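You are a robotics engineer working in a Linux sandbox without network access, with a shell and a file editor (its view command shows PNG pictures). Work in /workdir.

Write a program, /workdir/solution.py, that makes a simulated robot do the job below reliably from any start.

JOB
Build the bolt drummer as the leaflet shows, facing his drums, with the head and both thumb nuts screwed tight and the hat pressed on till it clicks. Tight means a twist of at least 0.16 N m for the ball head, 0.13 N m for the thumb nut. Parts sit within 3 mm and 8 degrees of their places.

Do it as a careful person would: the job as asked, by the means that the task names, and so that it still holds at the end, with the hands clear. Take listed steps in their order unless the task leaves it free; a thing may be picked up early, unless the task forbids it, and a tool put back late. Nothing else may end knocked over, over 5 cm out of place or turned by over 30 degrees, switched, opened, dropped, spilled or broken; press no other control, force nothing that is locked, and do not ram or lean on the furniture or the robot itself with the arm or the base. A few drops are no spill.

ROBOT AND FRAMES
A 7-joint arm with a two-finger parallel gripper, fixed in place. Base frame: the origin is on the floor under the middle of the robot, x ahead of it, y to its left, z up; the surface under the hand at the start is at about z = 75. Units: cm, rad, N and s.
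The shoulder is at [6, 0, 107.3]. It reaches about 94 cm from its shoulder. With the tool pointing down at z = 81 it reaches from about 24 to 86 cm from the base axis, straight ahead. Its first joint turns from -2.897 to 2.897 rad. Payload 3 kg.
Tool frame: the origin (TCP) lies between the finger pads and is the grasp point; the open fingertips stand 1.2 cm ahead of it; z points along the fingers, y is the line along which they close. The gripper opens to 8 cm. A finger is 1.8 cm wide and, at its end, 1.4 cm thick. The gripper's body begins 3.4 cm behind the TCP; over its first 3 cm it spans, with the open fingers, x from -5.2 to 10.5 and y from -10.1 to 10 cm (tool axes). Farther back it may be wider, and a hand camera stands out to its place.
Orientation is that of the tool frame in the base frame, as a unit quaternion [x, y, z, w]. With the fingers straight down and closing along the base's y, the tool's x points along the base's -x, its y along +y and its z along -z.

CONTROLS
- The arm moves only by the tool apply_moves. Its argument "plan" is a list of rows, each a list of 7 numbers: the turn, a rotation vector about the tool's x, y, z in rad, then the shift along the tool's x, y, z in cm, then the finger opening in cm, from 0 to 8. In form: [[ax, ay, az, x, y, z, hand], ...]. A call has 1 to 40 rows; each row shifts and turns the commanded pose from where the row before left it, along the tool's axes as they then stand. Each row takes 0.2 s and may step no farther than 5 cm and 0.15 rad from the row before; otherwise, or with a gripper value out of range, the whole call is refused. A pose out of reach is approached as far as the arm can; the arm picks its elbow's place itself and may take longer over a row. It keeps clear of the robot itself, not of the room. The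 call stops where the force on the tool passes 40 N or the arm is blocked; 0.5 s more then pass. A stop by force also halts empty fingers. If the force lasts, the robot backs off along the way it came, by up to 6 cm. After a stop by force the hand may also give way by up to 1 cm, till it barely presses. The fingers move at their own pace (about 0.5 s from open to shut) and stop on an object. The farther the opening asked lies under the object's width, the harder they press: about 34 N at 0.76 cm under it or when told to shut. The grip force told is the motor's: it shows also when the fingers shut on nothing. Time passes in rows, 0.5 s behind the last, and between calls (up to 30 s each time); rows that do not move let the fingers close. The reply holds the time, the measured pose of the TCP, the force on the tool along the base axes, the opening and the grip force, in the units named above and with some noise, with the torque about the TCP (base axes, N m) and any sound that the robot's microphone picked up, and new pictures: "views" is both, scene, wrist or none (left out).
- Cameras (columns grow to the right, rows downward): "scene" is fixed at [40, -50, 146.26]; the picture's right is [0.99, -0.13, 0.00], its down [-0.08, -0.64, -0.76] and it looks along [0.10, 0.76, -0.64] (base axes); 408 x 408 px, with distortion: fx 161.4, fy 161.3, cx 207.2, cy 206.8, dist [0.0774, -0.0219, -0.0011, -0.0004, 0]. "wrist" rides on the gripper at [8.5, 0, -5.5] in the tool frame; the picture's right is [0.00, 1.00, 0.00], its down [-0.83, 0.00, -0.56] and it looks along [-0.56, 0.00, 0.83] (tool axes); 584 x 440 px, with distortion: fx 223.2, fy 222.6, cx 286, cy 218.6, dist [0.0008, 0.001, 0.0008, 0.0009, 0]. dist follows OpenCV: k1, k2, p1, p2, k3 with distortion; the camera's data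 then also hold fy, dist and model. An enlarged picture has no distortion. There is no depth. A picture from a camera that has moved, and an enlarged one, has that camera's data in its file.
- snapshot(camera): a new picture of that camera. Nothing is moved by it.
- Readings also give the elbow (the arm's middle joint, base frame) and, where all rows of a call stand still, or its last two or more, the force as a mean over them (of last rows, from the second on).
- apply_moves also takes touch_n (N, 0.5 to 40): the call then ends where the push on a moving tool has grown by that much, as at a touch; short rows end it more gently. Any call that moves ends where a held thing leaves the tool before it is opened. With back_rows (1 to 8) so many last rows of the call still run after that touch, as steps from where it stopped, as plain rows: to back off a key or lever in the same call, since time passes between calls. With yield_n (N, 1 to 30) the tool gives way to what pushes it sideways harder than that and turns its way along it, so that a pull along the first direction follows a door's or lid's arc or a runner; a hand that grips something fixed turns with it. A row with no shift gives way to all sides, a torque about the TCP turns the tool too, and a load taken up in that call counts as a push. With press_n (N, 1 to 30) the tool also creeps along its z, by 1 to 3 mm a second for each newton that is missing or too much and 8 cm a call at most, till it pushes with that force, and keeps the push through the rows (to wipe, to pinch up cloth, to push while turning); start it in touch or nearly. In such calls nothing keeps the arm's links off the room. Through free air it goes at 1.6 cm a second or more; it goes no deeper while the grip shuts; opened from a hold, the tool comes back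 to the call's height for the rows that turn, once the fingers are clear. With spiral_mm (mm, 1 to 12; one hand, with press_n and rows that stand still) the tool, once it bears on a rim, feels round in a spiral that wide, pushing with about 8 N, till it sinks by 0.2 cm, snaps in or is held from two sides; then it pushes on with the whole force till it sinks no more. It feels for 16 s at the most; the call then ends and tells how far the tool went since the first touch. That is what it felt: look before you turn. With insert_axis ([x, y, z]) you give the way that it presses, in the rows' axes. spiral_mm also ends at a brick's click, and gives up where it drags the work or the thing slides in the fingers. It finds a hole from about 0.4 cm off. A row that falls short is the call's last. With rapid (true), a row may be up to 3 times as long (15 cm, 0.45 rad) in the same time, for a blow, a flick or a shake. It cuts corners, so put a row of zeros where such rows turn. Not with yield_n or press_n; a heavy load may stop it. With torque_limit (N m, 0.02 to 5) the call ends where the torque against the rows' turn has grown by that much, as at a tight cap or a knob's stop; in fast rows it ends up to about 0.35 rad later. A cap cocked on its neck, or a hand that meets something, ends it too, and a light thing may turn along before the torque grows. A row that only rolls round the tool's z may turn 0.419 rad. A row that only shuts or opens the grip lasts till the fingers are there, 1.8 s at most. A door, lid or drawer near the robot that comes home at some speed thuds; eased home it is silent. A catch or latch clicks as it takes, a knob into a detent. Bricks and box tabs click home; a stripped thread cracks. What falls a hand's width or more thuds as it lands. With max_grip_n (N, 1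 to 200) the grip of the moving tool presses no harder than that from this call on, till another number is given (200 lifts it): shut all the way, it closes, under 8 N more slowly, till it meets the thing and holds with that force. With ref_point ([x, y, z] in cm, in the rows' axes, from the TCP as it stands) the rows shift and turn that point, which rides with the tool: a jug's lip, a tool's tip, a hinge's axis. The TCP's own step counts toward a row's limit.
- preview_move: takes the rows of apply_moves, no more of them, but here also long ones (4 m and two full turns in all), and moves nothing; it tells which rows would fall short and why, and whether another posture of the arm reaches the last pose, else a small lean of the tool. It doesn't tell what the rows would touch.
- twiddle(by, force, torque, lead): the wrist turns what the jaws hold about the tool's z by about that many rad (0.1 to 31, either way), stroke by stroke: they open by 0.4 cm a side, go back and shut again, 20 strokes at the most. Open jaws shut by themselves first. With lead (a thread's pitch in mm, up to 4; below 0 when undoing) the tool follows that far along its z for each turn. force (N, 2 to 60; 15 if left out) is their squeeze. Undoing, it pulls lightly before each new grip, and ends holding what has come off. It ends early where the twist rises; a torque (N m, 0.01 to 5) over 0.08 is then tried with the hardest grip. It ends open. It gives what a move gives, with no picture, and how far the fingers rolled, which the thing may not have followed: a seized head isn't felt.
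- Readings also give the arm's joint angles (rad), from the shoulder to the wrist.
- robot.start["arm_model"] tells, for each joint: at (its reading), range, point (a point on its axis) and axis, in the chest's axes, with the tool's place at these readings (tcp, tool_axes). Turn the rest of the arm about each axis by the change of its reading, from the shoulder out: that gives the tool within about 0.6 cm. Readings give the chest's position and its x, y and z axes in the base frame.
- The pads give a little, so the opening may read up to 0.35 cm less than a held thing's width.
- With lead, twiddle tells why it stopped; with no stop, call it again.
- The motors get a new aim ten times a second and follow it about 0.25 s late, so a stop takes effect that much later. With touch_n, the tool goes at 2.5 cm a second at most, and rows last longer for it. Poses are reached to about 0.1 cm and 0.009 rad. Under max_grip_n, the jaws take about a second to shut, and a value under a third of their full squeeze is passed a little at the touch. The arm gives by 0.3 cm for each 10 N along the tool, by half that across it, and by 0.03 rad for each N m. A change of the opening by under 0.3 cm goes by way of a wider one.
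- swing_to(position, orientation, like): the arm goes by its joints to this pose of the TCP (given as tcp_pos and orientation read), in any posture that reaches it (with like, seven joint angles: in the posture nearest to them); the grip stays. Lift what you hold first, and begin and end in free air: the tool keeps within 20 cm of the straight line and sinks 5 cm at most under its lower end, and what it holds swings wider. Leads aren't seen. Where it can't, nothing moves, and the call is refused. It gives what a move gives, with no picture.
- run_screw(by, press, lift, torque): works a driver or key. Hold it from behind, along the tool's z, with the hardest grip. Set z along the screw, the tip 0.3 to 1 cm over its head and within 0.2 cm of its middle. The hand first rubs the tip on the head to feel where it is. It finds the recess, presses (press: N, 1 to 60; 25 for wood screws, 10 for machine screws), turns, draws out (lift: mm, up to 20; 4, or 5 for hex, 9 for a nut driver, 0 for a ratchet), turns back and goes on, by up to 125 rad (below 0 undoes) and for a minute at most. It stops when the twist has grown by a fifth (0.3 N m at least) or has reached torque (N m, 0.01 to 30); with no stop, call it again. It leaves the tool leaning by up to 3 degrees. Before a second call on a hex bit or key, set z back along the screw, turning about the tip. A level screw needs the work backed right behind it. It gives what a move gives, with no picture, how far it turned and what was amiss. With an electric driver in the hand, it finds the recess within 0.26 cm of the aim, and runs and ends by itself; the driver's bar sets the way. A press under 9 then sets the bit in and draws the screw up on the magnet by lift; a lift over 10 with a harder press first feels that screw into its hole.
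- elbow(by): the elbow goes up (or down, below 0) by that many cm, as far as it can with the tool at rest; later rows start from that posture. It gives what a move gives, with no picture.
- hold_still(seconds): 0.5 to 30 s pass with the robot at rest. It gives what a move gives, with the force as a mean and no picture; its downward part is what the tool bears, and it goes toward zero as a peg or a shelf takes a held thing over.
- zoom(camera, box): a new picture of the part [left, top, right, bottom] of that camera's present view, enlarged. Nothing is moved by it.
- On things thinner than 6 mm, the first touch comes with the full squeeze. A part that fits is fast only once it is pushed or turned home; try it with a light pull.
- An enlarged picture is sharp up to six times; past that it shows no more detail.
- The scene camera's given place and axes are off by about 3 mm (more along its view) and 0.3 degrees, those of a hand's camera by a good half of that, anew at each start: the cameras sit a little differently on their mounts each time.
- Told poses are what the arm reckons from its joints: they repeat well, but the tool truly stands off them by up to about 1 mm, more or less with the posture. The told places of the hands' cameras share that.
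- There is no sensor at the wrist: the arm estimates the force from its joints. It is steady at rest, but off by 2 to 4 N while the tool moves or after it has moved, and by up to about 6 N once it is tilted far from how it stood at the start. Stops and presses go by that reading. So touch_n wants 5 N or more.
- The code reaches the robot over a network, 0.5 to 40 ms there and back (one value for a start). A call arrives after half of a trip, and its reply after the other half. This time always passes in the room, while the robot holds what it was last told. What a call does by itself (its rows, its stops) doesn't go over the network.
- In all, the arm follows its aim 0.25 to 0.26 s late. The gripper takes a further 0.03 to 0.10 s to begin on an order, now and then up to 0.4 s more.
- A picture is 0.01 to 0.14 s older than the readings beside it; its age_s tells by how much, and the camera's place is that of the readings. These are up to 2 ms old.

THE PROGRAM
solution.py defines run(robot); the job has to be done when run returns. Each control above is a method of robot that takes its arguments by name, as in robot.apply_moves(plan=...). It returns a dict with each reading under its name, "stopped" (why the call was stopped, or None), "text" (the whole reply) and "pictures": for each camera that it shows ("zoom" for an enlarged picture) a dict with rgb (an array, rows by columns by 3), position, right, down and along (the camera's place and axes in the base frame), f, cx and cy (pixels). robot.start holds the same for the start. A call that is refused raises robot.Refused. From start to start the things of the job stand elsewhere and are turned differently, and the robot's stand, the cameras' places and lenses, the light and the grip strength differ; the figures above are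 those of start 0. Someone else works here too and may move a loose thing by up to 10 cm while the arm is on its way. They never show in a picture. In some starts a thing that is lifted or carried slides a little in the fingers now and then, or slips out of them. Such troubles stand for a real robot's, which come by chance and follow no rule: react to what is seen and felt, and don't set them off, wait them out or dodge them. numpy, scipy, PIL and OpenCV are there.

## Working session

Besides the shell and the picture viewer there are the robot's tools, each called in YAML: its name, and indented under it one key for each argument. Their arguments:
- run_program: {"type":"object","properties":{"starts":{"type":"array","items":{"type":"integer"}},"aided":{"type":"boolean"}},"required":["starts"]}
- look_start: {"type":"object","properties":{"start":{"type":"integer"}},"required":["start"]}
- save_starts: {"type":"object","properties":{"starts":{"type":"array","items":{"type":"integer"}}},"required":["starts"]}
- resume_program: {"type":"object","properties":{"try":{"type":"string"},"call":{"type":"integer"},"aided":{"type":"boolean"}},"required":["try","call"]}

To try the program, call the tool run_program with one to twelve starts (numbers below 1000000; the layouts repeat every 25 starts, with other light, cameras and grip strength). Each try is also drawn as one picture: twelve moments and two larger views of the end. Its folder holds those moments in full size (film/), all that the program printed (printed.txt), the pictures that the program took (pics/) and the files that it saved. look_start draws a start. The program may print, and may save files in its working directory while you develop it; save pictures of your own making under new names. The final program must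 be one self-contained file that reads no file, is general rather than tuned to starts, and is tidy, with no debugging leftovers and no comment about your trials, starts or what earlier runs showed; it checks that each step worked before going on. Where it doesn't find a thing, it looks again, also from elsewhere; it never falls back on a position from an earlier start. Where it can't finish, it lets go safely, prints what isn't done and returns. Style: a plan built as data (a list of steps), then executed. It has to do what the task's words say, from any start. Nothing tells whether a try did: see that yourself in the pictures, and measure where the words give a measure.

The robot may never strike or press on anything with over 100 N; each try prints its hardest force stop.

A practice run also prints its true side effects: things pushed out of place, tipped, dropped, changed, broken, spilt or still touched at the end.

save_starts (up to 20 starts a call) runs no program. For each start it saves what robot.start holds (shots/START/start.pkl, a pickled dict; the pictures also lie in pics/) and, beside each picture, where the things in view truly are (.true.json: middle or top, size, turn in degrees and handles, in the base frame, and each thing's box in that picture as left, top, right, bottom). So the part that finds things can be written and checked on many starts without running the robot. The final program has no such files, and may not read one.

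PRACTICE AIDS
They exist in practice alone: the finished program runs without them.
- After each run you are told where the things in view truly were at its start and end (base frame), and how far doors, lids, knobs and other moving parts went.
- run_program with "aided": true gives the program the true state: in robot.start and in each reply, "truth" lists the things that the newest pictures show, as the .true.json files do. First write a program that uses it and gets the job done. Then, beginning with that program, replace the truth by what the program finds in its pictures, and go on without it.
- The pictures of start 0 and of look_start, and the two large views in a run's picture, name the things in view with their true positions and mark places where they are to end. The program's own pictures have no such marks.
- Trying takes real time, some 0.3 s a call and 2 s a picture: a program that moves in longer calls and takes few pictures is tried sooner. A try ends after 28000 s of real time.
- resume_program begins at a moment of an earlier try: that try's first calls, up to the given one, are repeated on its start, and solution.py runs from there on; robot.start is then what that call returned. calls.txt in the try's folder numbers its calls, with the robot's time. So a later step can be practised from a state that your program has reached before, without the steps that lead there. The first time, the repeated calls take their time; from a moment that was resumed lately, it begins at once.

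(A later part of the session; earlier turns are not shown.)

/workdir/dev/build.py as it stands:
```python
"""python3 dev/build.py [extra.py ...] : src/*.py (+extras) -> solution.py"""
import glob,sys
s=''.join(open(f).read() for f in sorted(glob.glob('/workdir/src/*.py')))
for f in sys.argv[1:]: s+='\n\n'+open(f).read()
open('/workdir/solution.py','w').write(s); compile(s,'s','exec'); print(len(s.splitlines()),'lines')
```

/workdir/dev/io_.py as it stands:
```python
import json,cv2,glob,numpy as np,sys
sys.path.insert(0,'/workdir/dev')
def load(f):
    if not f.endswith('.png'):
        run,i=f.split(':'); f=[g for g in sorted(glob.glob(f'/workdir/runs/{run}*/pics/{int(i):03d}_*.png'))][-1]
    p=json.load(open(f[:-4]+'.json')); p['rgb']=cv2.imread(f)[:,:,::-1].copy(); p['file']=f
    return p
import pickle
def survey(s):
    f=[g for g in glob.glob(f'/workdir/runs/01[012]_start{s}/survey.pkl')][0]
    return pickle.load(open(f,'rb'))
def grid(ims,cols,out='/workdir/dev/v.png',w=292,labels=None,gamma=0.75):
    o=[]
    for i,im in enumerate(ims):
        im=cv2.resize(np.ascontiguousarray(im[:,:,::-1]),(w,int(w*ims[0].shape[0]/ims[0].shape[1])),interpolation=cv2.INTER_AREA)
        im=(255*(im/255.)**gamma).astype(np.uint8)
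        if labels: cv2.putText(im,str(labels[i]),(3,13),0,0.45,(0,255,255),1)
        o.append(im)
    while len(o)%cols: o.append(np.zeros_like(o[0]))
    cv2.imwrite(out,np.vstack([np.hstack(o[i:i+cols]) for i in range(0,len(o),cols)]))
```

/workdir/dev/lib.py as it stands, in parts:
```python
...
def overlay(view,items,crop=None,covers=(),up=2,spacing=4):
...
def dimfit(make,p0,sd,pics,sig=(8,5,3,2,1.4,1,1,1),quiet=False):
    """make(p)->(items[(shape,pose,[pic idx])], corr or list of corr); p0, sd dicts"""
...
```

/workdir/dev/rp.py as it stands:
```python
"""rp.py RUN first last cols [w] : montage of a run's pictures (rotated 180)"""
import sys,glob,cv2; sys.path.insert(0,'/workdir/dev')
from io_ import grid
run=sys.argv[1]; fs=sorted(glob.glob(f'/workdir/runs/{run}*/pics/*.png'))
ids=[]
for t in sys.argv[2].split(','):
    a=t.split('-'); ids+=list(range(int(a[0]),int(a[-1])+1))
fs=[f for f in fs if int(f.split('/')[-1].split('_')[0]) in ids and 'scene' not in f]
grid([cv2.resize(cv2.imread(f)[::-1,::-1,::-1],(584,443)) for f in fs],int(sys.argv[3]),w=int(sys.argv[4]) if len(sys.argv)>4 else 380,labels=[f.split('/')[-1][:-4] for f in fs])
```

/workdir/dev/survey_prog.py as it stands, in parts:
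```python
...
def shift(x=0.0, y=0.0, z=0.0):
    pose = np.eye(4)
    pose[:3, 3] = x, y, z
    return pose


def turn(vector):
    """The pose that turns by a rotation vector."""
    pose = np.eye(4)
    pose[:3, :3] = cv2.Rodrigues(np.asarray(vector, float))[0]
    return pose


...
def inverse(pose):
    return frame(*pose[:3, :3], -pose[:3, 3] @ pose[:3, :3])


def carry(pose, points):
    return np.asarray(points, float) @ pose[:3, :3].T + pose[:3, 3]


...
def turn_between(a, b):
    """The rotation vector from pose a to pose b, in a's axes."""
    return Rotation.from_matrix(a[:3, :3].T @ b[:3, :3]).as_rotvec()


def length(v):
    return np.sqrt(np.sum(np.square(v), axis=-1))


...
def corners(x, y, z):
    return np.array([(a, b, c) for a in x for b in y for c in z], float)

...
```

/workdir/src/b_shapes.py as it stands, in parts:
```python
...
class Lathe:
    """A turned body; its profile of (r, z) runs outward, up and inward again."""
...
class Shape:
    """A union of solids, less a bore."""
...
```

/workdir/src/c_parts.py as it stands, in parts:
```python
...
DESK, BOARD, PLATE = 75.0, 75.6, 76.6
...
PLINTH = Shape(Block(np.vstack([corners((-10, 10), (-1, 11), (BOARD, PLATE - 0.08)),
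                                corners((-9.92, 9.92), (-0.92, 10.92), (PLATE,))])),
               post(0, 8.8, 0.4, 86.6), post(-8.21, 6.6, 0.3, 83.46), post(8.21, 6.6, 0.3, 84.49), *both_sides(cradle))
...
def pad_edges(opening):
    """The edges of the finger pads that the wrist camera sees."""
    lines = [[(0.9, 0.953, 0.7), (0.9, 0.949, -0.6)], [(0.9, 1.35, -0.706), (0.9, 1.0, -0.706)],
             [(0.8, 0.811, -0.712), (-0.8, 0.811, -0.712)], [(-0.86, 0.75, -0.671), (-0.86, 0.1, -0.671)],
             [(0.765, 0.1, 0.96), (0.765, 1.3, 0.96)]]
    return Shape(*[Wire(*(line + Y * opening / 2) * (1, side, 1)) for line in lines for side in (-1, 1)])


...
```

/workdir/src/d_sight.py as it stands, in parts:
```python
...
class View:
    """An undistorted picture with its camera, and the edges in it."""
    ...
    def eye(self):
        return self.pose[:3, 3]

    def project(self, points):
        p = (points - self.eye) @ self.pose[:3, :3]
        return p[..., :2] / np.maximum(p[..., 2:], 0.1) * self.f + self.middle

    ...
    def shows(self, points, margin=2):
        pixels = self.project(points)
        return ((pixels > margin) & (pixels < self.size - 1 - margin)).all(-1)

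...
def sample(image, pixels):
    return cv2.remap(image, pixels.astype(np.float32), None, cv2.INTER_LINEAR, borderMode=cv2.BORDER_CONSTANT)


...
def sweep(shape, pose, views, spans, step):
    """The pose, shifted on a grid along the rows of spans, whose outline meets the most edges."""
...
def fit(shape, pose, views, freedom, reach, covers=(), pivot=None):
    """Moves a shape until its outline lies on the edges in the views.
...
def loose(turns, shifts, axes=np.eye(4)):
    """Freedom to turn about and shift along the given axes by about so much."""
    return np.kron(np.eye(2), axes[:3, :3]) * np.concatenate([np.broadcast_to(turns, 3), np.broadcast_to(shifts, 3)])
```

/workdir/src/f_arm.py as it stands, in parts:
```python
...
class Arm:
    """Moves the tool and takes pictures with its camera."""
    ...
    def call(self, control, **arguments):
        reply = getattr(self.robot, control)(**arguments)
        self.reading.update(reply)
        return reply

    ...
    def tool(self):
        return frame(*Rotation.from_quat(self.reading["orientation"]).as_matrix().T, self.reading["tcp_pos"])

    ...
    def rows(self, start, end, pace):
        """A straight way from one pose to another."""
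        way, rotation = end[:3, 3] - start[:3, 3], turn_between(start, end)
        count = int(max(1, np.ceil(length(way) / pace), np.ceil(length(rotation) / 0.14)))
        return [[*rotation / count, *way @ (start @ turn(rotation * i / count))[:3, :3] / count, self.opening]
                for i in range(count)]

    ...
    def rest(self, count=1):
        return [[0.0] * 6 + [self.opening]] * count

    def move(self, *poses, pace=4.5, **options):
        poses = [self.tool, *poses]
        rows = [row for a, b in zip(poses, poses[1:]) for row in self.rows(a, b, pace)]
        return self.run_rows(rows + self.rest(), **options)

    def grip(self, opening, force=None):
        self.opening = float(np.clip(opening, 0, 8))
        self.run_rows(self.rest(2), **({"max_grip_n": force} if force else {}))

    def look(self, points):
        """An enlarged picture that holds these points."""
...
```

```bash
cd /workdir && head -24 runs/022_start1/printed.txt; python3 dev/rp.py 022 582-999 5 300
```

```text
True [ 0.152 -0.167 -0.444]
PICK thumb nut moved [0.088 0.025 0.   ] 0.48
 err (array([-0.05,  0.01, -0.03]), array([ 0.   ,  0.004, -0.003])) (array([ 0.05, -0.05,  0.04]), array([-0.003, -0.003, -0.003])) True
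 width 1.71 17.7 [-0.1, 0.5, -0.3]
sector [-39.965  23.   ]
 held shift [ 0.048 -0.073 -0.09 ] [-0.004  0.002 -0.   ] 0.43
 plinth [-0.03   0.073 -0.012] 0.3
 err (array([ 0.05, -0.02, -0.08]), array([-0.003,  0.002,  0.001]))
nut 1.6 [0.1, -1.9, 0.6] 1.71 [] None
nut 1.45 [-1.2, -2.2, 1.5] 1.71 [] None
nut 1.32 [-1.6, -2.7, 1.9] 1.71 [] None
nut 1.22 [-1.5, -2.1, 1.5] 1.71 [] None
nut 1.11 [-0.3, -0.6, 2.2] 1.71 [] None
nut 1.04 [0.0, -1.1, 1.5] 1.71 [] None
nut 1.02 [-0.9, -1.4, 2.8] 1.71 [] None
nut 0.83 [-0.9, 1.0, 0.1] 1.71 [] None
nut 0.83 [-1.2, 1.8, 0.5] 1.69 [] None
nut 0.62 [-2.5, 2.1, 0.4] 1.71 [] None
nut 0.62 [-2.5, 0.7, 2.9] 1.69 [] None
nut 0.62 [-2.8, 0.7, 4.8] 1.71 [] None
nut 0.62 [-3.3, 0.0, 7.8] 1.69 [] None
0 z 0.59 held -0.05 [-2.5, -1.9, 8.4] [-0.7, -0.4, 1.7] 1.71 [] None 634
1 z 0.34 held -0.07 [1.3, -3.2, -0.1] [-0.8, 0.4, 0.3] 1.71 [] None 642
2 z 0.62 held -0.14 [0.0, -3.1, 3.4] [-0.1, -1.1, 0.3] 1.73 [] None 649
```

View /workdir/dev/v.png

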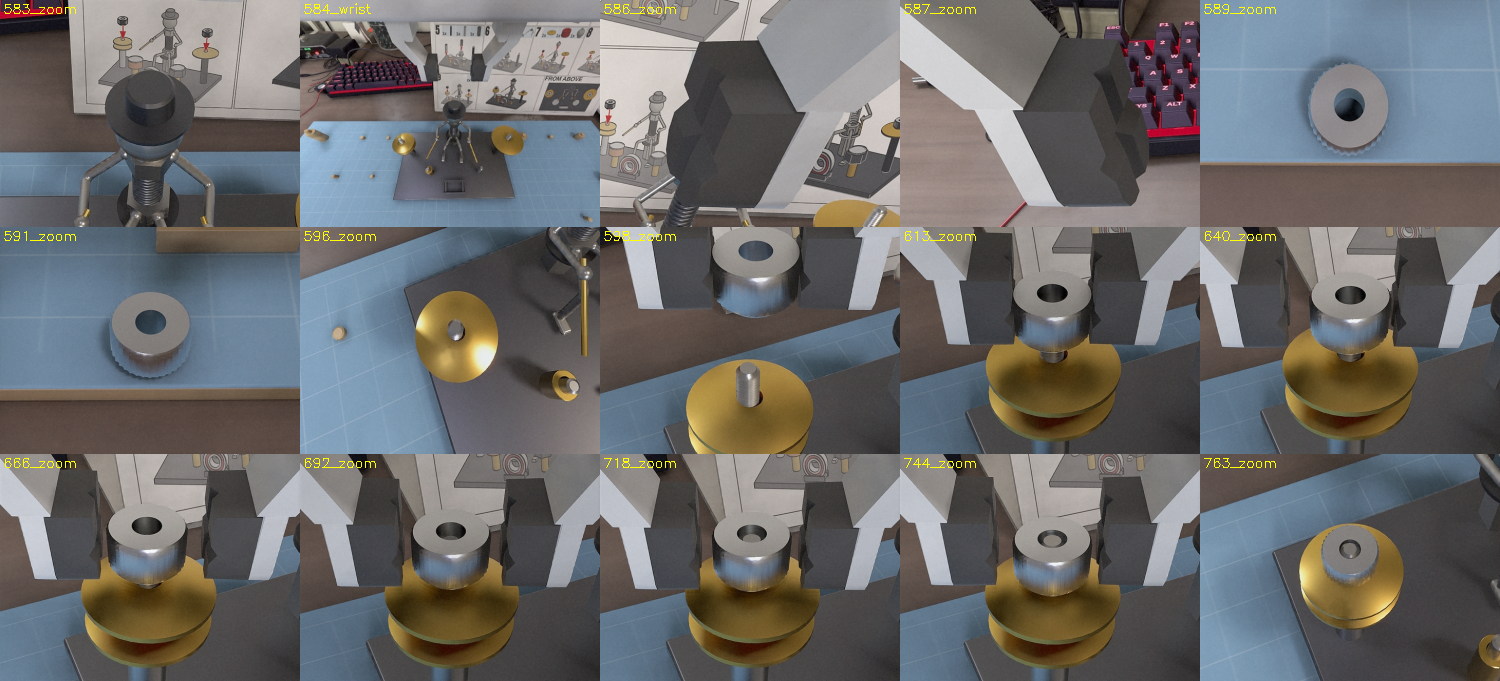

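```bash
cd /workdir && tail -8 runs/022_start1/calls.txt; cat > dev/exp8.py <<'EOF'
np.set_printoptions(precision=3,suppress=True,linewidth=150)
def around(p,r): return p+corners((-r,r),(-r,r),(-r*.6,r*.6))
def run(robot):
    a=Arm(robot); a.opening=2.4; T=a.tool; c=T[:3,3]-Z*.8
    def snd(r): return [l for l in r['text'].split('\n') if 'heard' in l]
    def yaw(): return np.arctan2(-a.tool[1,0],-a.tool[0,0])
    for k in range(14):
        a.grip(0,force=15 if k<5 else 25 if k<8 else 200); t0=a.reading['ft_torque'][2]; g=a.reading['gripper_force']
        P=T@turn(Z*1.0)
        r=a.call('apply_moves',plan=np.array(a.rows(a.tool,P,4)+a.rest(1)).tolist()); t1=r['ft_torque'][2]; f=r['ft_force']; w=r['grip_width']; s1=snd(r); y1=yaw()
        r2=a.call('apply_moves',plan=a.rest(1)); t2=r2['ft_torque'][2]; y2=yaw()
        a.grip(2.4); t3=a.reading['ft_torque'][2]; y3=yaw()
        r4=a.call('apply_moves',plan=a.rest(1)); t4=r4['ft_torque'][2]
        print(k,'z',round(r['tcp_pos'][2],2),'t',t0,t1,t2,t3,t4,'yaw',round(y2-y1,4),round(y3-y1,4),f,w,g,s1,r['stopped'],round(r['clock']))
        a.move(T)
        if k%4==3: a.look(around(c,2))
    print(r['text'])
EOF
python3 dev/build.py dev/exp8.py
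```

```text
692 873.9 s apply_moves
693 876.2 s apply_moves
694 877.3 s apply_moves
695 879.6 s apply_moves
696 881.1 s apply_moves
697 883.4 s apply_moves
698 884.7 s apply_moves
699 884.7 s zoom
633 lines
```

resume_program:
  try: "022_start1"
  call: 697

```text
start 1: the program ran to its end; ended at 1002 s after 88 calls; force stops 0; side effects: none; picture: runs/023_start1/film.png
truly, at the start (base frame, cm): long nut middle [41.9, 57.1, 76.5], turned 117.0 degrees; leg nut middle [48.4, 46.1, 76.2], turned -41.0 degrees; coil spring middle [68.3, 14.1, 77.1], turned 100.0 degrees; arm nut middle [65.8, 3.5, 77.6], turned 123.0 degrees; steel sleeve middle [61.2, 8.1, 77.9], turned -45.0 degrees; small cymbal middle [29.3, 46.3, 76.9], turned -45.0 degrees; felt washer middle [38.9, 25.5, 76.8], turned -45.0 degrees; tall sleeve middle [35.7, 42.1, 78.9], turned -45.0 degrees; large cymbal middle [24.7, 38.9, 76.9], turned -45.0 degrees; brass sleeve middle [31.1, 17.9, 76.2], turned 49.0 degrees; brass sleeve middle [54.0, -5.4, 76.2], turned -165.0 degrees; copper drum middle [40.9, 18.6, 76.4], turned 76.0 degrees; six-sided drum middle [28.4, 28.1, 76.4], turned 0.0 degrees; ball bearing middle [35.6, 11.4, 77.0], turned -111.0 degrees; ball head middle [55.8, 44.3, 76.5], turned 19.0 degrees; steel hat middle [43.6, 10.5, 76.2], turned 50.0 degrees
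truly, at the end (base frame, cm): long nut middle [55.3, 31.4, 78.1], turned 134.0 degrees; wide washer middle [55.3, 31.4, 79.7], turned -48.0 degrees; leg nut middle [54.1, 30.3, 79.0], turned -49.0 degrees; coil spring middle [55.3, 31.4, 82.6], turned 94.0 degrees; arm nut middle [53.6, 29.9, 83.7], turned -49.0 degrees; steel sleeve middle [47.9, 35.5, 78.9], turned -46.0 degrees; small cymbal middle [47.9, 35.5, 81.1], turned -47.0 degrees; small cymbal middle [47.9, 35.5, 82.0], turned -51.0 degrees; tall sleeve middle [59.5, 24.1, 79.9], turned -45.0 degrees; large cymbal middle [59.5, 24.1, 83.1], turned -45.0 degrees; brass sleeve middle [48.3, 30.2, 77.8], turned 48.0 degrees; copper drum middle [48.7, 13.9, 76.4], turned 72.0 degrees; six-sided drum middle [28.4, 28.1, 76.4], turned 0.0 degrees; ball bearing middle [35.6, 11.4, 77.0], turned -111.0 degrees; ball head middle [55.3, 31.4, 86.7], turned -32.0 degrees; thumb nut middle [47.9, 35.6, 82.8], turned -50.0 degrees
0 z 83.73 t -0.04 0.07 0.07 0.07 0.06 yaw 0.0 0.0063 [-4.0, -2.4, 2.1] 1.71 13.4 [] None 887
1 z 83.74 t -0.1 0.18 0.17 0.13 0.14 yaw 0.0 0.0 [-1.3, -0.6, 0.5] 1.71 14.0 [] None 895
2 z 83.75 t -0.02 0.05 0.02 -0.04 -0.04 yaw 0.0025 0.0025 [-0.4, -1.3, -0.9] 1.74 14.1 [] None 904
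3 z 83.75 t 0.02 -0.07 -0.06 -0.05 -0.06 yaw 0.0 -0.0 [-1.2, -1.0, 2.7] 1.74 14.0 [] None 912
4 z 83.7 t 0.07 -0.16 -0.14 -0.09 -0.1 yaw 0.0 0.0 [-0.9, 0.2, -1.0] 1.74 14.0 [] None 921
5 z 83.69 t 0.02 0.18 0.14 0.04 0.03 yaw 0.0 0.0 [-3.7, -3.9, 2.9] 1.73 21.3 [] None 930
6 z 83.78 t 0.11 -0.08 -0.09 -0.18 -0.18 yaw 0.0 -0.0 [0.5, -5.0, -1.9] 1.69 21.4 [] None 939
7 z 83.7 t 0.0 -0.03 -0.04 -0.19 -0.13 yaw 0.0 0.0 [0.3, -4.4, 0.3] 1.69 21.7 [] None 947
8 z 83.77 t -0.09 0.1 0.11 -0.01 -0.05 yaw 0.0 0.0 [1.4, -1.7, -0.9] 1.68 36.7 [] None 955
9 z 83.75 t 0.05 0.12 0.03 -0.07 -0.08 yaw -0.0019 -0.0019 [-1.1, -1.3, 0.3] 1.68 37.3 [] None 964
10 z 83.76 t 0.07 0.02 0.02 -0.17 -0.16 yaw -0.0025 -0.0025 [-0.7, -3.8, -0.7] 1.68 36.9 [] None 972
11 z 83.72 t 0.17 0.18 0.22 0.06 0.05 yaw -0.0025 -0.0025 [-0.8, -3.3, -0.5] 1.68 36.4 [] None 980
12 z 83.75 t -0.08 0.15 0.2 0.15 0.12 yaw -0.0019 -0.0019 [-2.4, -5.3, 2.1] 1.68 36.7 [] None 988
13 z 83.73 t 0.07 0.21 0.12 0.0 0.02 yaw 0.0 -0.0 [-2.6, -3.7, 1.0] 1.68 37.0 [] None 997
clock: 996.6
tcp_pos: [48.06, 35.44, 83.73]
orientation: [0.296, 0.955, -0.002, 0.0]
ft_force: [-2.6, -3.7, 1.0]
ft_torque: [0.02, -0.05, 0.21]
grip_width: 1.68
gripper_force: 37.3
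joint angles: [0.674, 0.393, 0.024, 2.218, -0.021, 0.536, 1.318]
elbow: [21.29, 12.49, 133.4]
joints allow a turn about the tool's z of: [1.396, -5.585]
chest position: [-0.02, 0.0, 107.3]
chest axes: [[1.0, 0.0, 0.0001], [0.0, 1.0, 0.0001], [-0.0001, -0.0001, 1.0]]
stops so far: 2, the hardest at 40 N
```

```bash
cd /workdir && tail -3 runs/023_start1/calls.txt; cat > dev/exp8.py <<'EOF'
np.set_printoptions(precision=3,suppress=True,linewidth=150)
def around(p,r): return p+corners((-r,r),(-r,r),(-r*.6,r*.6))
def run(robot):
    a=Arm(robot); a.opening=2.4; T=a.tool@turn(Z*.2); a.move(T); c=T[:3,3]-Z*.8
    def yaw(): return np.arctan2(-a.tool[1,0],-a.tool[0,0])
    for k in range(3):
        a.grip(0,force=200); L=[a.reading['ft_torque'][2]]
        for i in range(10):
            L.append(a.call('apply_moves',plan=[[0,0,.025,0,0,0,0]])['ft_torque'][2])
        for i in range(3): L.append(a.call('apply_moves',plan=[[0,0,0,0,0,0,0]])['ft_torque'][2])
        f=a.reading['ft_force']
        a.grip(2.4); print(L,a.reading['ft_torque'][2],f,a.reading['ft_force']); a.move(T)
    for k in range(6):
        a.grip(0,force=200); t0=a.reading['ft_torque'][2]
        t1=a.call('apply_moves',plan=[[0,0,.1,0,0,0,0]]*2)['ft_torque'][2]; f=a.reading['ft_force']
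        t2=a.call('apply_moves',plan=[[0,0,0,0,0,0,2.4]])['ft_torque'][2]; print(t0,t1,t2,round(t1-t2,2),f,a.reading['ft_force']); a.opening=2.4; a.move(T)
    for tq in (.15,.15,.25):
        y=yaw(); r=a.call('twiddle',by=.6,lead=1.0,torque=tq,force=30); print(yaw()-y,r['clock'],[l for l in r['text'].split('\n') if ':' not in l[:18] or 'stop' in l]); a.move(T)
EOF
python3 dev/build.py dev/exp8.py
```

```text
783 998.8 s apply_moves
784 999.5 s apply_moves
785 1001.8 s apply_moves
634 lines
```

resume_program:
  try: "023_start1"
  call: 785

```text
start 1: the program ran to its end; ended at 1110 s after 80 calls; force stops 0; side effects: none; picture: runs/024_start1/film.png
truly, at the start (base frame, cm): long nut middle [41.9, 57.1, 76.5], turned 117.0 degrees; leg nut middle [48.4, 46.1, 76.2], turned -41.0 degrees; coil spring middle [68.3, 14.1, 77.1], turned 100.0 degrees; arm nut middle [65.8, 3.5, 77.6], turned 123.0 degrees; steel sleeve middle [61.2, 8.1, 77.9], turned -45.0 degrees; small cymbal middle [29.3, 46.3, 76.9], turned -45.0 degrees; felt washer middle [38.9, 25.5, 76.8], turned -45.0 degrees; tall sleeve middle [35.7, 42.1, 78.9], turned -45.0 degrees; large cymbal middle [24.7, 38.9, 76.9], turned -45.0 degrees; brass sleeve middle [31.1, 17.9, 76.2], turned 49.0 degrees; brass sleeve middle [54.0, -5.4, 76.2], turned -165.0 degrees; copper drum middle [40.9, 18.6, 76.4], turned 76.0 degrees; six-sided drum middle [28.4, 28.1, 76.4], turned 0.0 degrees; ball bearing middle [35.6, 11.4, 77.0], turned -111.0 degrees; ball head middle [55.8, 44.3, 76.5], turned 19.0 degrees; steel hat middle [43.6, 10.5, 76.2], turned 50.0 degrees
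truly, at the end (base frame, cm): long nut middle [55.2, 31.5, 78.1], turned 134.0 degrees; wide washer middle [55.2, 31.5, 79.7], turned -49.0 degrees; leg nut middle [54.0, 30.5, 79.0], turned -50.0 degrees; arm nut middle [53.5, 30.1, 83.7], turned -49.0 degrees; steel sleeve middle [47.9, 35.7, 78.9], turned -46.0 degrees; small cymbal middle [47.9, 35.7, 81.1], turned -47.0 degrees; small cymbal middle [47.8, 35.7, 82.0], turned -52.0 degrees; tall sleeve middle [59.4, 24.2, 79.9], turned -46.0 degrees; large cymbal middle [59.4, 24.2, 83.1], turned -46.0 degrees; brass sleeve middle [48.2, 30.4, 77.8], turned 48.0 degrees; copper drum middle [48.7, 13.9, 76.4], turned 72.0 degrees; six-sided drum middle [28.4, 28.2, 76.4], turned 0.0 degrees; ball bearing middle [35.6, 11.4, 77.0], turned -111.0 degrees; thumb nut middle [47.8, 35.7, 82.8], turned -50.0 degrees; steel plinth middle [52.5, 28.8, 81.1], turned -45.0 degrees; blue project board middle [49.2, 25.2, 77.3], turned -45.0 degrees
[0.05, 0.19, 0.17, 0.25, 0.16, 0.16, 0.09, -0.01, -0.06, -0.07, 0.08, 0.08, 0.04, 0.06] -0.05 [0.5, -6.2, -1.7] [-1.7, -0.9, -1.5]
[-0.02, 0.14, 0.04, 0.07, 0.05, -0.08, -0.04, -0.03, -0.06, -0.01, 0.02, -0.06, -0.09, -0.08] -0.07 [-0.2, -6.4, -1.9] [-1.2, -0.8, -2.6]
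[0.07, 0.19, 0.18, 0.25, 0.16, 0.0, 0.11, 0.06, 0.11, 0.1, 0.05, -0.02, -0.07, -0.03] -0.04 [2.3, -2.6, 0.5] [-0.1, -0.3, 0.8]
0.13 0.28 0.14 0.14 [-0.4, -0.2, -0.4] [0.2, 0.0, -0.7]
0.02 0.08 0.02 0.06 [-0.1, -0.7, -0.4] [0.5, -1.5, -0.4]
-0.08 -0.19 -0.17 -0.02 [-0.1, -1.9, 0.3] [-1.1, -0.5, -0.1]
0.03 0.13 0.15 -0.02 [-1.2, -3.6, -1.2] [-1.5, -1.8, -0.5]
0.17 0.23 0.24 -0.01 [0.0, -1.7, -2.0] [-0.7, -0.1, -3.4]
0.06 0.23 0.19 0.04 [-2.0, -0.5, -0.8] [-0.6, -1.7, -0.2]
-0.30433481752004055 1079.7 ['stops so far: 2, the hardest at 40 N', 'stopped: the twist at the wrist rose to the torque asked for']
-0.30233862097002373 1093.2 ['stops so far: 2, the hardest at 40 N', 'stopped: the twist at the wrist rose to the torque asked for']
-0.6316727862629969 1108.3 ['stops so far: 2, the hardest at 40 N']
```

```bash
cd /workdir
cat dev/survey_prog.py | head -70; python3 - <<'EOF'
exec(open('/workdir/dev/lib.py').read())
d=survey(5); print(d.keys()); 
for j,vc,p in d['survey']: print(j,vc,round(p['f']),np.round(carry(inverse(d['B']),p['position']),1),p['rgb'].shape)
grid([p['rgb'][::-1,::-1] for j,vc,p in d['survey']],4,w=400,labels=[(j,vc) for j,vc,p in d['survey']])
print(d['things'][:3])
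EOF
```

```text
"""Builds the bolt drummer. Lengths are in cm, angles in rad, poses are 4 x 4 matrices."""
from dataclasses import dataclass, field
from functools import cached_property

import cv2
import numpy as np
from scipy.spatial import ConvexHull
from scipy.spatial.transform import Rotation

X, Y, Z = np.eye(3)
deg = np.radians


# ---------------------------------------------------------------- poses

def shift(x=0.0, y=0.0, z=0.0):
    pose = np.eye(4)
    pose[:3, 3] = x, y, z
    return pose


def turn(vector):
    """The pose that turns by a rotation vector."""
    pose = np.eye(4)
    pose[:3, :3] = cv2.Rodrigues(np.asarray(vector, float))[0]
    return pose


def frame(x, y, z, origin):
    pose = np.eye(4)
    pose[:3] = np.stack([x, y, z, origin], 1)
    return pose


def inverse(pose):
    return frame(*pose[:3, :3], -pose[:3, 3] @ pose[:3, :3])


def carry(pose, points):
    return np.asarray(points, float) @ pose[:3, :3].T + pose[:3, 3]


def placed(pose, origin):
    """The same orientation at another place."""
    return frame(*pose[:3, :3].T, origin)


def turn_between(a, b):
    """The rotation vector from pose a to pose b, in a's axes."""
    return Rotation.from_matrix(a[:3, :3].T @ b[:3, :3]).as_rotvec()


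def length(v):
    return np.sqrt(np.sum(np.square(v), axis=-1))


def unit(v):
    return v / np.maximum(length(v), 1e-9)[..., None]


def angle(a, b):
    return float(np.arccos(np.clip(unit(a) @ unit(b), -1, 1)))


def wrap(a):
    return (a + np.pi) % (2 * np.pi) - np.pi


def aligning(a, b):
    """The shortest turn that takes direction a to direction b."""
dict_keys(['B', 'fingers', 'survey', 'log', 'close', 'wrist', 'start', 'mount', 'things'])
0 -17 543 [-47.1 -17.  107.1] (443, 584, 3)
0 -17 545 [-26.5 -17.  107. ] (443, 584, 3)
1 -17 542 [-26.5 -17.  107. ] (443, 584, 3)
1 -17 543 [ -6. -17. 107.] (443, 584, 3)
2 -17 540 [ -6. -17. 107.] (443, 584, 3)
2 -17 546 [ 14.5 -17.1 107.1] (443, 584, 3)
3 -17 543 [ 14.5 -17.1 107.1] (443, 584, 3)
3 -17 547 [ 31.8 -17.1 107.2] (443, 584, 3)
3 -3 971 [ 31.8 -17.1 107.2] (443, 584, 3)
2 -3 802 [ 30.  -15.9 107.1] (443, 584, 3)
3 -3 949 [ 30.  -15.9 107.1] (443, 584, 3)
1 -3 704 [  7.8  -8.  107.2] (443, 584, 3)
2 -3 827 [  7.8  -8.  107.2] (443, 584, 3)
0 -3 582 [  2.5  -7.2 107.2] (443, 584, 3)
1 -3 738 [  2.5  -7.2 107.2] (443, 584, 3)
0 -3 703 [-46.9  -3.  107.1] (443, 584, 3)
[{'name': 'long nut', 'centre': [19.6, 64.9, 75.8], 'size': [1.7, 2.0, 3.0], 'yaw': -4.0, 'tilt': 90, 'foot_top_z': [74.6, 77.1]}, {'name': 'wide washer', 'centre': [47.0, 57.5, 76.9], 'size': [3.0, 2.9, 0.3], 'yaw': 0.0, 'tilt': 0, 'foot_top_z': [76.8, 77.1]}, {'name': 'leg nut', 'centre': [10.2, 56.7, 76.5], 'size': [4.1, 5.3, 4.2], 'yaw': -152.0, 'tilt': 37, 'foot_top_z': [73.2, 79.7]}]
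```

View /workdir/dev/v.png

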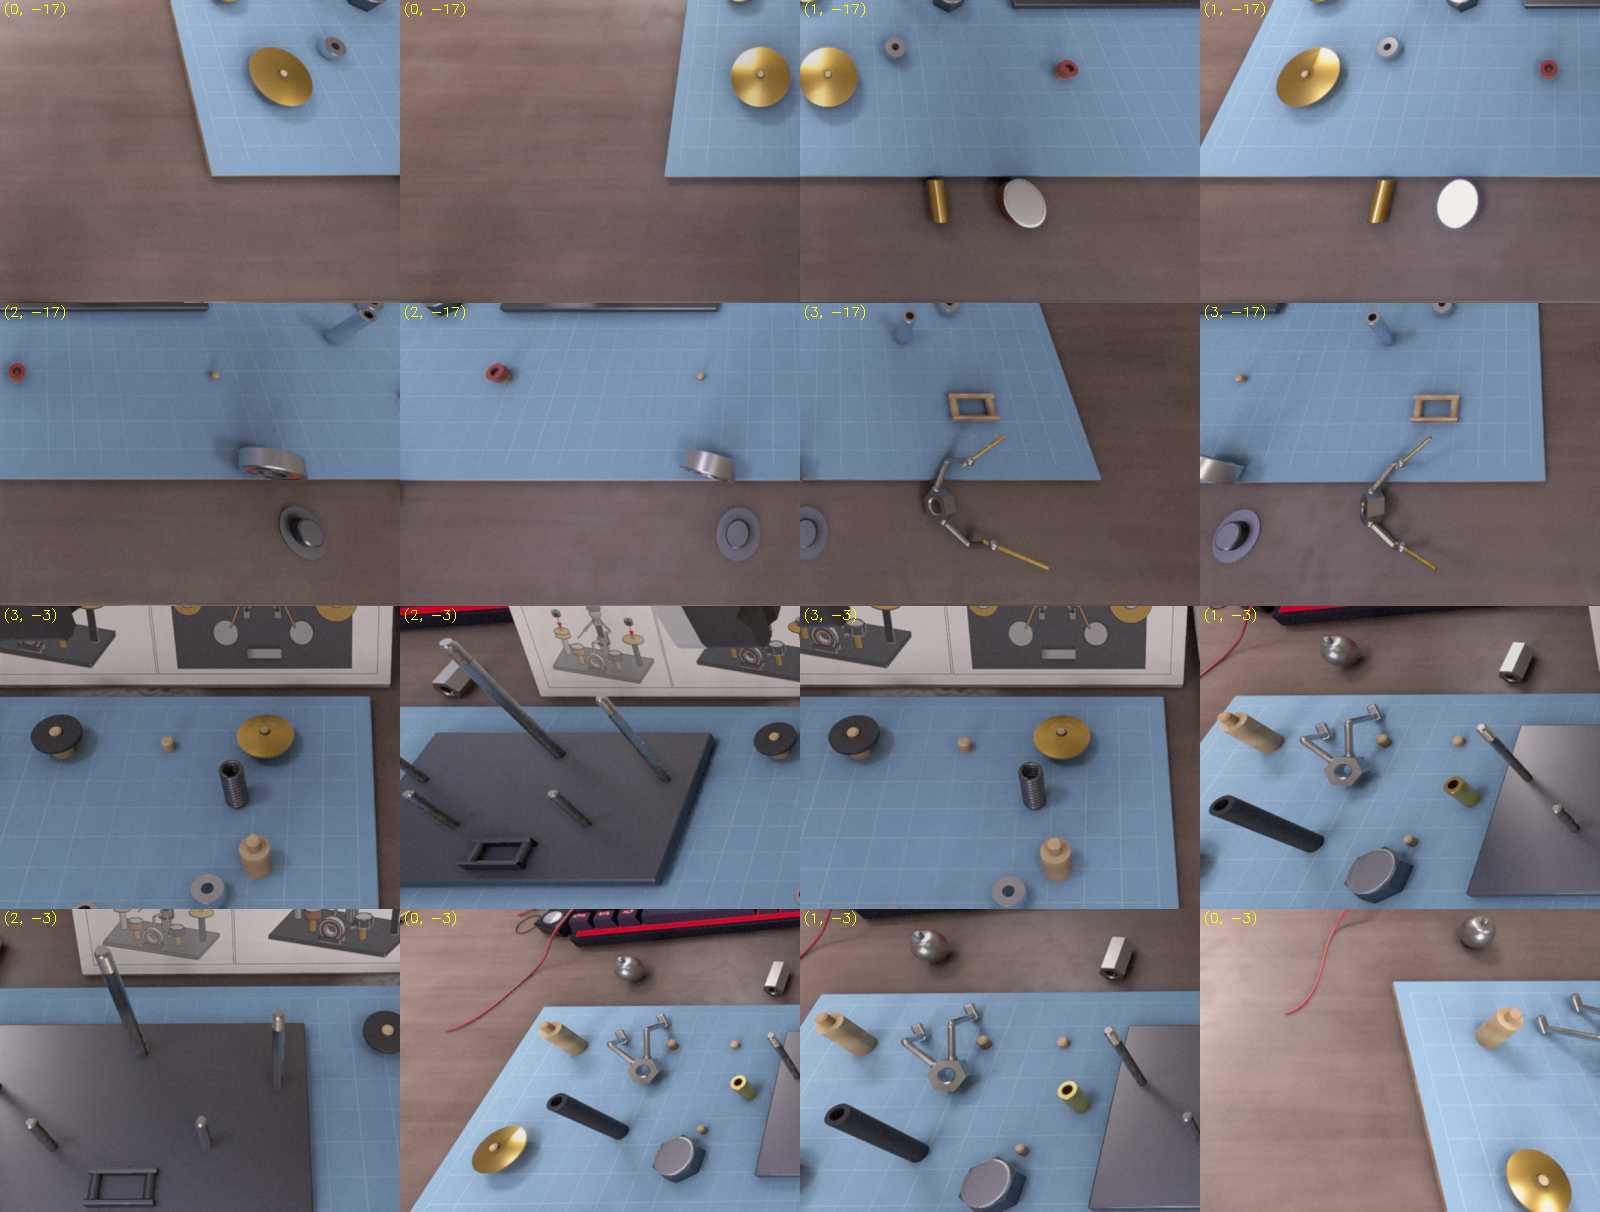

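```bash
cd /workdir && cat dev/rob.py | sed -n 1,200p | grep -n "def \|pickle" | head -20; sed -n '/^def run/,$p' dev/survey_prog.py | head -60
```

```text
3:    def __init__(s, robot):
8:    def pose(s):
10:    def go(s, T, step=4.8, rstep=0.145, hand=None, rest=0, **k):
22:    def zoom(s, pts, margin=1.0):
def run(robot):
    a=Rob(robot); things=[]
    def note(r):
        for t in r.get('truth') or []:
            if not any(t['name']==o['name'] and t['centre']==o['centre'] for o in things): things.append(t)
    note(robot.start)
    hs=[t for t in things if t['name'] in HOME]; yaw=deg(hs[0]['yaw']); B=turn(Z*yaw)
    B[:2,3]=np.mean([np.array(t['centre'][:2])-(B[:2,:2]@HOME[t['name']]) for t in hs],0)
    h=yaw+np.pi/2; out=dict(B=B,fingers=[],survey=[],log=[],close=[],wrist=[],start=robot.start['pictures']['wrist'],mount=a.mount)
    a.go(placed(a.pose,a.pose[:3,3]*[1,1,0]+Z*106))
    us=np.linspace(-47,35,5); k=0
    def near(p,r):
        p=p.copy(); d=p[:2]-[6,0]; p[:2]=[6,0]+d*min(1,r/length(d)); return p
    for vc,vs,order in ((-17,(-22,1),range(5)),(-3,(-1,22),range(4,-1,-1))):
        for i in order:
            r=a.go(downward(h,near(carry(B,[us[i],vc+8.5,101.5]),74)),views='wrist' if i==2 else 'none',rest=1); note(r); out['log'].append((a.err,r['joint angles']))
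            if i==2: out['wrist'].append(r['pictures']['wrist'])
            if i==2 and vc<-10:
                for y in (-4.5,4.5): out['fingers'].append((a.zoom(carry(a.pose,[[0.3,y,-0.2]])),a.last['grip_width'],a.pose))
            for j in (i-1,i):
                if 0<=j<4: out['survey'].append((j,vc,a.zoom(carry(B,corners((us[j]-1,us[j+1]+1),vs,(76,))),0.93)))
    for t in list(things):
        if t['name'] in ('leg nut','arm nut') or (t['name'] in ('ball head','long nut','brass sleeve','copper drum','six-sided drum','coil spring','thumb nut','steel hat') and t['tilt']>5):
            s={'leg nut':3.3,'arm nut':4.3}.get(t['name'],2.2); P=np.array(t['centre'])
            for du,dv in ((-6,5),(6,-3)):
                p=near(P*[1,1,0]+B[:3,:3]@[du,dv,92],77); q=carry(inverse(B),p); q[1]=min(q[1],12)
                r=a.go(downward(h,carry(B,q)),rest=1)
                out['close'].append((t,a.zoom(P+corners((-s,s),(-s,s),(0,)),0.85)))
    out['things']=things
    pickle.dump(out,open('survey.pkl','wb'))
```

```bash
cd /workdir && cat > dev/prep.py <<'EOF'
exec(open('/workdir/dev/lib.py').read())
out={}
for s in range(25):
    d=survey(s); _,w,tool=d['fingers'][0]; pads=pad_edges(w); views=[View(f[0]) for f in d['fingers']]; camera=views[0].pose
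    seen = sweep(pads, tool, views, camera[:3, :3].T * [[0.6], [0.6], [0.9]], 0.08)
    seen, sup = fit(pads, seen, views, loose(0.002, 0.25, camera), 0.1, pivot=camera[:3, 3])
    corr = inverse(camera) @ tool @ inverse(seen) @ camera
    V=[View(p,corr) for j,vc,p in d['survey'] if vc==-3 and j in (1,2)]
    B=sweep(PLINTH,d['B'],V,np.array([X,Y])*.6,.1); B,s2=fit(PLINTH,B,V,loose((.002,.002,.02),.2),.3)
    out[s]=(corr,B); print(s,round(sup,2),round(s2,2),(inverse(d['B'])@B)[:3,3],turn_between(d['B'],B))
pickle.dump(out,open('/workdir/dev/prep.pkl','wb'))
EOF
time python3 dev/prep.py
cat >> dev/lib.py <<'EOF'
def data(s):
    d=survey(s); d['corr'],d['B']=pickle.load(open('/workdir/dev/prep.pkl','rb'))[s]
    d['views']=[View(p,d['corr']) for j,vc,p in d['survey']]; d['tiles']={}
    for (j,vc,p),v in zip(d['survey'],d['views']): d['tiles'].setdefault((j,vc),[]).append(v)
    return d
EOF
python3 - <<'EOF'
exec(open('/workdir/dev/lib.py').read())
k=16; us=np.arange(-48,48,1/k); vs=np.arange(28,-24,-1/k); G=np.stack([*np.meshgrid(us,vs),np.full((len(vs),len(us)),75.6)],-1)
ims=[]
for s in range(0,25,2):
    d=data(s); P=carry(d['B'],G); best=np.full(G.shape[:2],1e9); im=np.zeros(G.shape,np.uint8)
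    for v in d['views']:
        px=v.project(P); ok=((px>1)&(px<v.size-2)).all(-1); dist=length(P-v.eye)+1e9*~ok; m=dist<best; best[m]=dist[m]; im[m]=sample(v.rgb,px)[m]
    ims.append(im)
m=np.median(ims,0).astype(np.uint8)[:,:,::-1].copy()
for u in range(-45,48,5): cv2.putText(m,str(u),(int((u+48)*k)-8,12),0,.4,(0,255,255)); cv2.line(m,(int((u+48)*k),14),(int((u+48)*k),24),(0,255,255))
for v in range(-20,28,5): cv2.putText(m,str(v),(2,int((28-v)*k)+4),0,.4,(0,255,255))
cv2.imwrite('/workdir/dev/v.png',m)
EOF
```

```text
0 0.75 0.61 [-0.048  0.153  0.107] [ 0.002  0.001 -0.   ]
1 0.74 0.57 [-0.156 -0.106  0.173] [-0.     0.002  0.001]
2 0.72 0.44 [-0.141  0.28   0.211] [0.002 0.001 0.007]
3 0.71 0.52 [-0.226 -0.305  0.148] [-0.002  0.003  0.   ]
4 0.74 0.63 [-0.008 -0.139  0.095] [-0.001  0.     0.001]
5 0.68 0.46 [-0.031 -0.09   0.123] [-0.001  0.001  0.001]
6 0.74 0.59 [-0.09   0.135  0.168] [0.001 0.001 0.002]
7 0.72 0.52 [-0.108 -0.268  0.189] [-0.002  0.002 -0.001]
8 0.73 0.57 [0.101 0.135 0.146] [ 0.002 -0.    -0.   ]
9 0.73 0.57 [-0.284 -0.346  0.156] [-0.003  0.003  0.001]
10 0.7 0.5 [-0.204 -0.124  0.117] [-0.001  0.002 -0.   ]
11 0.75 0.54 [-0.025 -0.054  0.151] [-0.     0.001  0.001]
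12 0.73 0.56 [-0.03   0.033  0.072] [0.    0.001 0.   ]
13 0.7 0.58 [-0.104  0.158  0.179] [0.002 0.001 0.   ]
14 0.71 0.44 [ 0.259 -0.005  0.088] [ 0.    -0.001  0.003]
15 0.73 0.45 [-0.276  0.058  0.079] [ 0.     0.003 -0.004]
16 0.76 0.55 [-0.069 -0.269  0.065] [-0.002  0.001  0.001]
17 0.72 0.54 [-0.018 -0.1    0.134] [-0.     0.001  0.002]
18 0.75 0.52 [-0.029 -0.155  0.054] [-0.001  0.     0.002]
19 0.72 0.53 [-0.272 -0.035  0.125] [0.    0.002 0.001]
20 0.78 0.52 [-0.316  0.022  0.092] [0.    0.004 0.001]
21 0.66 0.47 [-0.009  0.019  0.116] [ 0.001  0.001 -0.   ]
22 0.72 0.54 [0.224 0.288 0.11 ] [ 0.003 -0.003 -0.001]
23 0.73 0.53 [-0.421  0.153  0.165] [ 0.001  0.005 -0.001]
24 0.73 0.61 [-0.062  0.277  0.103] [0.003 0.    0.001]
real	0m18.601s
user	0m17.872s
sys	0m0.843s
```

View /workdir/dev/v.png

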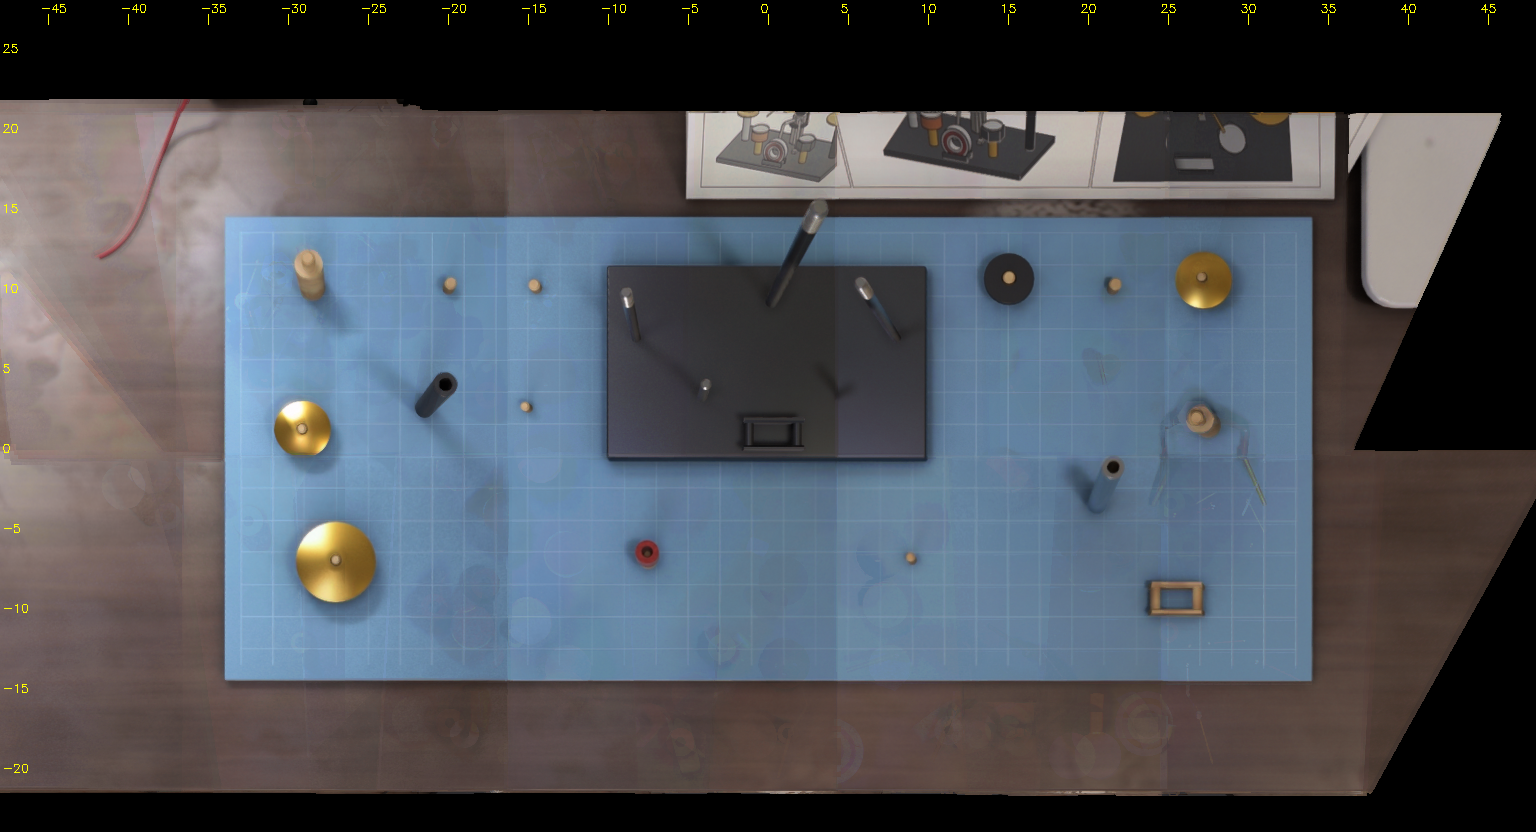

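```bash
cd /workdir && cat > dev/pegs.py <<'EOF'
exec(open('/workdir/dev/lib.py').read())
D=[data(s) for s in (0,3,4,5,8,9,11,12,13,16,18,24)]
def pics_for(pt,n=14):
    out=[]
    for d in D:
        P=carry(d['B'],pt); 
        for v,(j,vc,p) in zip(d['views'],d['survey']):
            if v.shows(P[None],40)[0]:
                q=dict(p); C=inverse(d['B'])@v.pose; q.update(right=C[:3,0],down=C[:3,1],along=C[:3,2],position=C[:3,3]); out.append(q)
    return out[:60]
def peg(x,y,r,top,r2=0,sh=0):
    prof=[(0,BOARD)]+([(r2,BOARD),(r2,sh),(r,sh)] if r2 else [(r,BOARD)])+[(r,top-.1),(r-.08,top),(0,top)]
    return Shape(Lathe(*prof,at=shift(x,y)))
ims=[]
for p0 in [dict(x=-28.5,y=10,r=.38,top=80,r2=.8,sh=79.1),dict(x=27.5,y=-.7,r=.38,top=78.6,r2=.85,sh=77.7),dict(x=-20,y=10,r=.38,top=76.5),dict(x=-14.5,y=10,r=.36,top=76.5),dict(x=-15,y=2.5,r=.3,top=76.5),dict(x=9,y=-7,r=.3,top=76.5),dict(x=21.5,y=10,r=.38,top=76.5)]:
    P=pics_for([p0['x'],p0['y'],77]); sd={k:.3 if k in('top','sh') else .15 for k in p0}
    p,vs=dimfit(lambda p:([(peg(**p),np.eye(4),range(len(P)))],np.eye(4)),p0,sd,P,sig=(5,3,2,1.4,1,1))
    ims+=[cv2.resize(overlay(v,[(peg(**p),np.eye(4))],crop=1.5,up=4,spacing=3),(200,200))[::-1,::-1] for v in (vs[0],vs[len(vs)//2],vs[-1])]
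grid(ims,7,w=200)
EOF
python3 dev/pegs.py
```

```text
support 0.651 x=-28.497 y=10.024 r=0.372 top=79.593 r2=0.794 sh=78.779Traceback (most recent call last):
  File "/workdir/dev/pegs.py", line 17, in <module>
    p,vs=dimfit(lambda p:([(peg(**p),np.eye(4),range(len(P)))],np.eye(4)),p0,sd,P,sig=(5,3,2,1.4,1,1))
         ~~~~~~^^^^^^^^^^^^^^^^^^^^^^^^^^^^^^^^^^^^^^^^^^^^^^^^^^^^^^^^^^^^^^^^^^^^^^^^^^^^^^^^^^^^^^^
  File "<string>", line 59, in dimfit
ValueError: need at least one array to concatenate
```

View /workdir/dev/v.png

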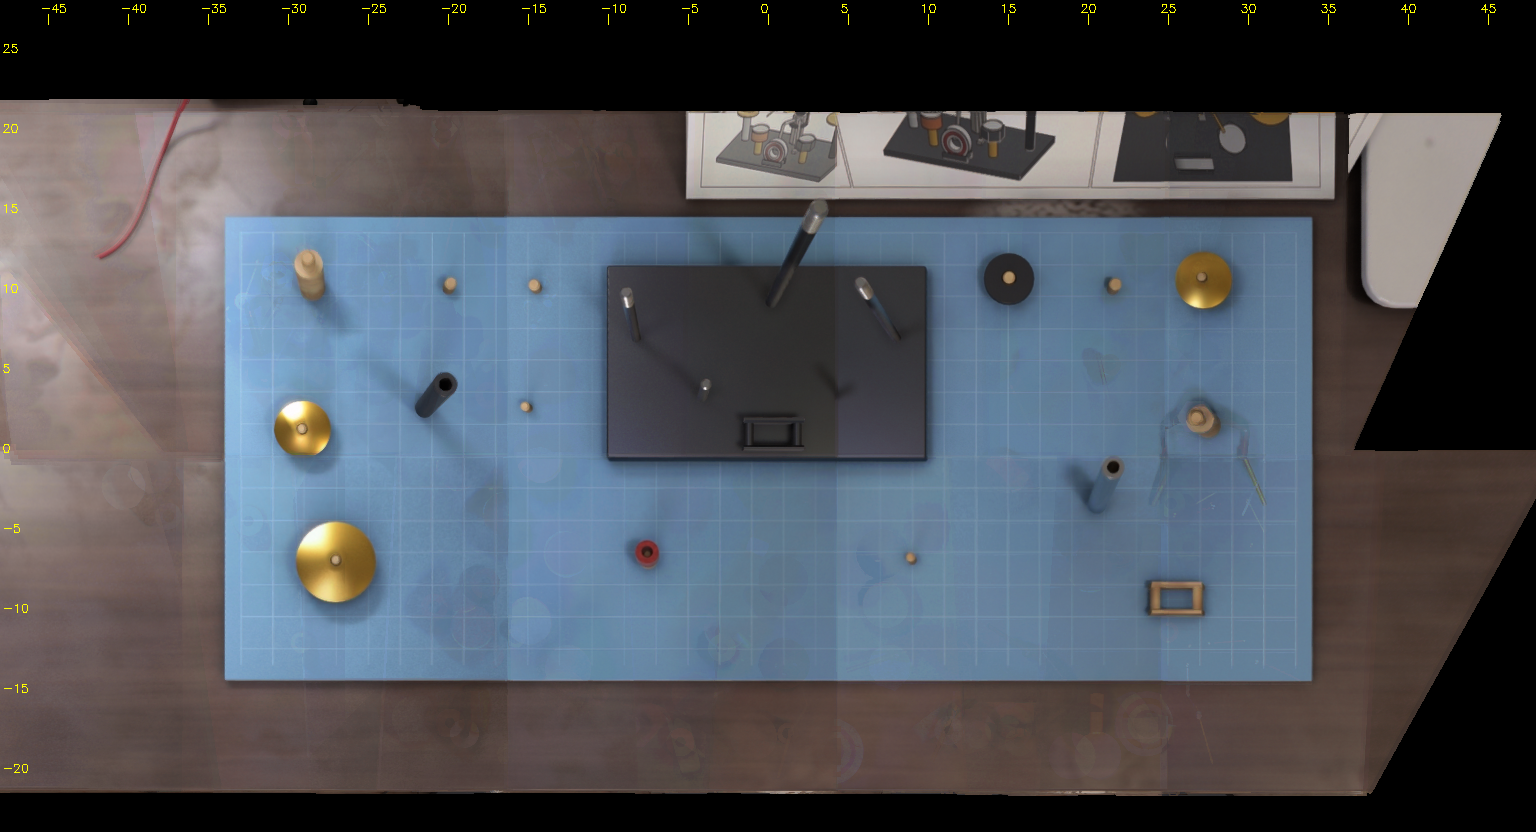

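```bash
cd /workdir && sed -i 's/v.shows(P\[None\],40)/v.shows(P[None],12)/' dev/pegs.py && python3 dev/pegs.py
```

```text
support 0.651 x=-28.497 y=10.024 r=0.372 top=79.593 r2=0.794 sh=78.779
support 0.071 x=27.646(±0.03) y=-0.584(±0.09) r=0.350(±0.03) top=78.695(±0.17) r2=1.034(±0.03) sh=77.807(±0.17)
support 0.706 x=-19.997 y=10.024 r=0.380 top=76.372
support 0.655 x=-14.496 y=10.017 r=0.361 top=76.157
support 0.634 x=-15.001 y=2.515 r=0.286 top=76.368
support 0.635 x=8.993 y=-7.020 r=0.280 top=76.418
support 0.588 x=21.497 y=9.989 r=0.375 top=76.425
```

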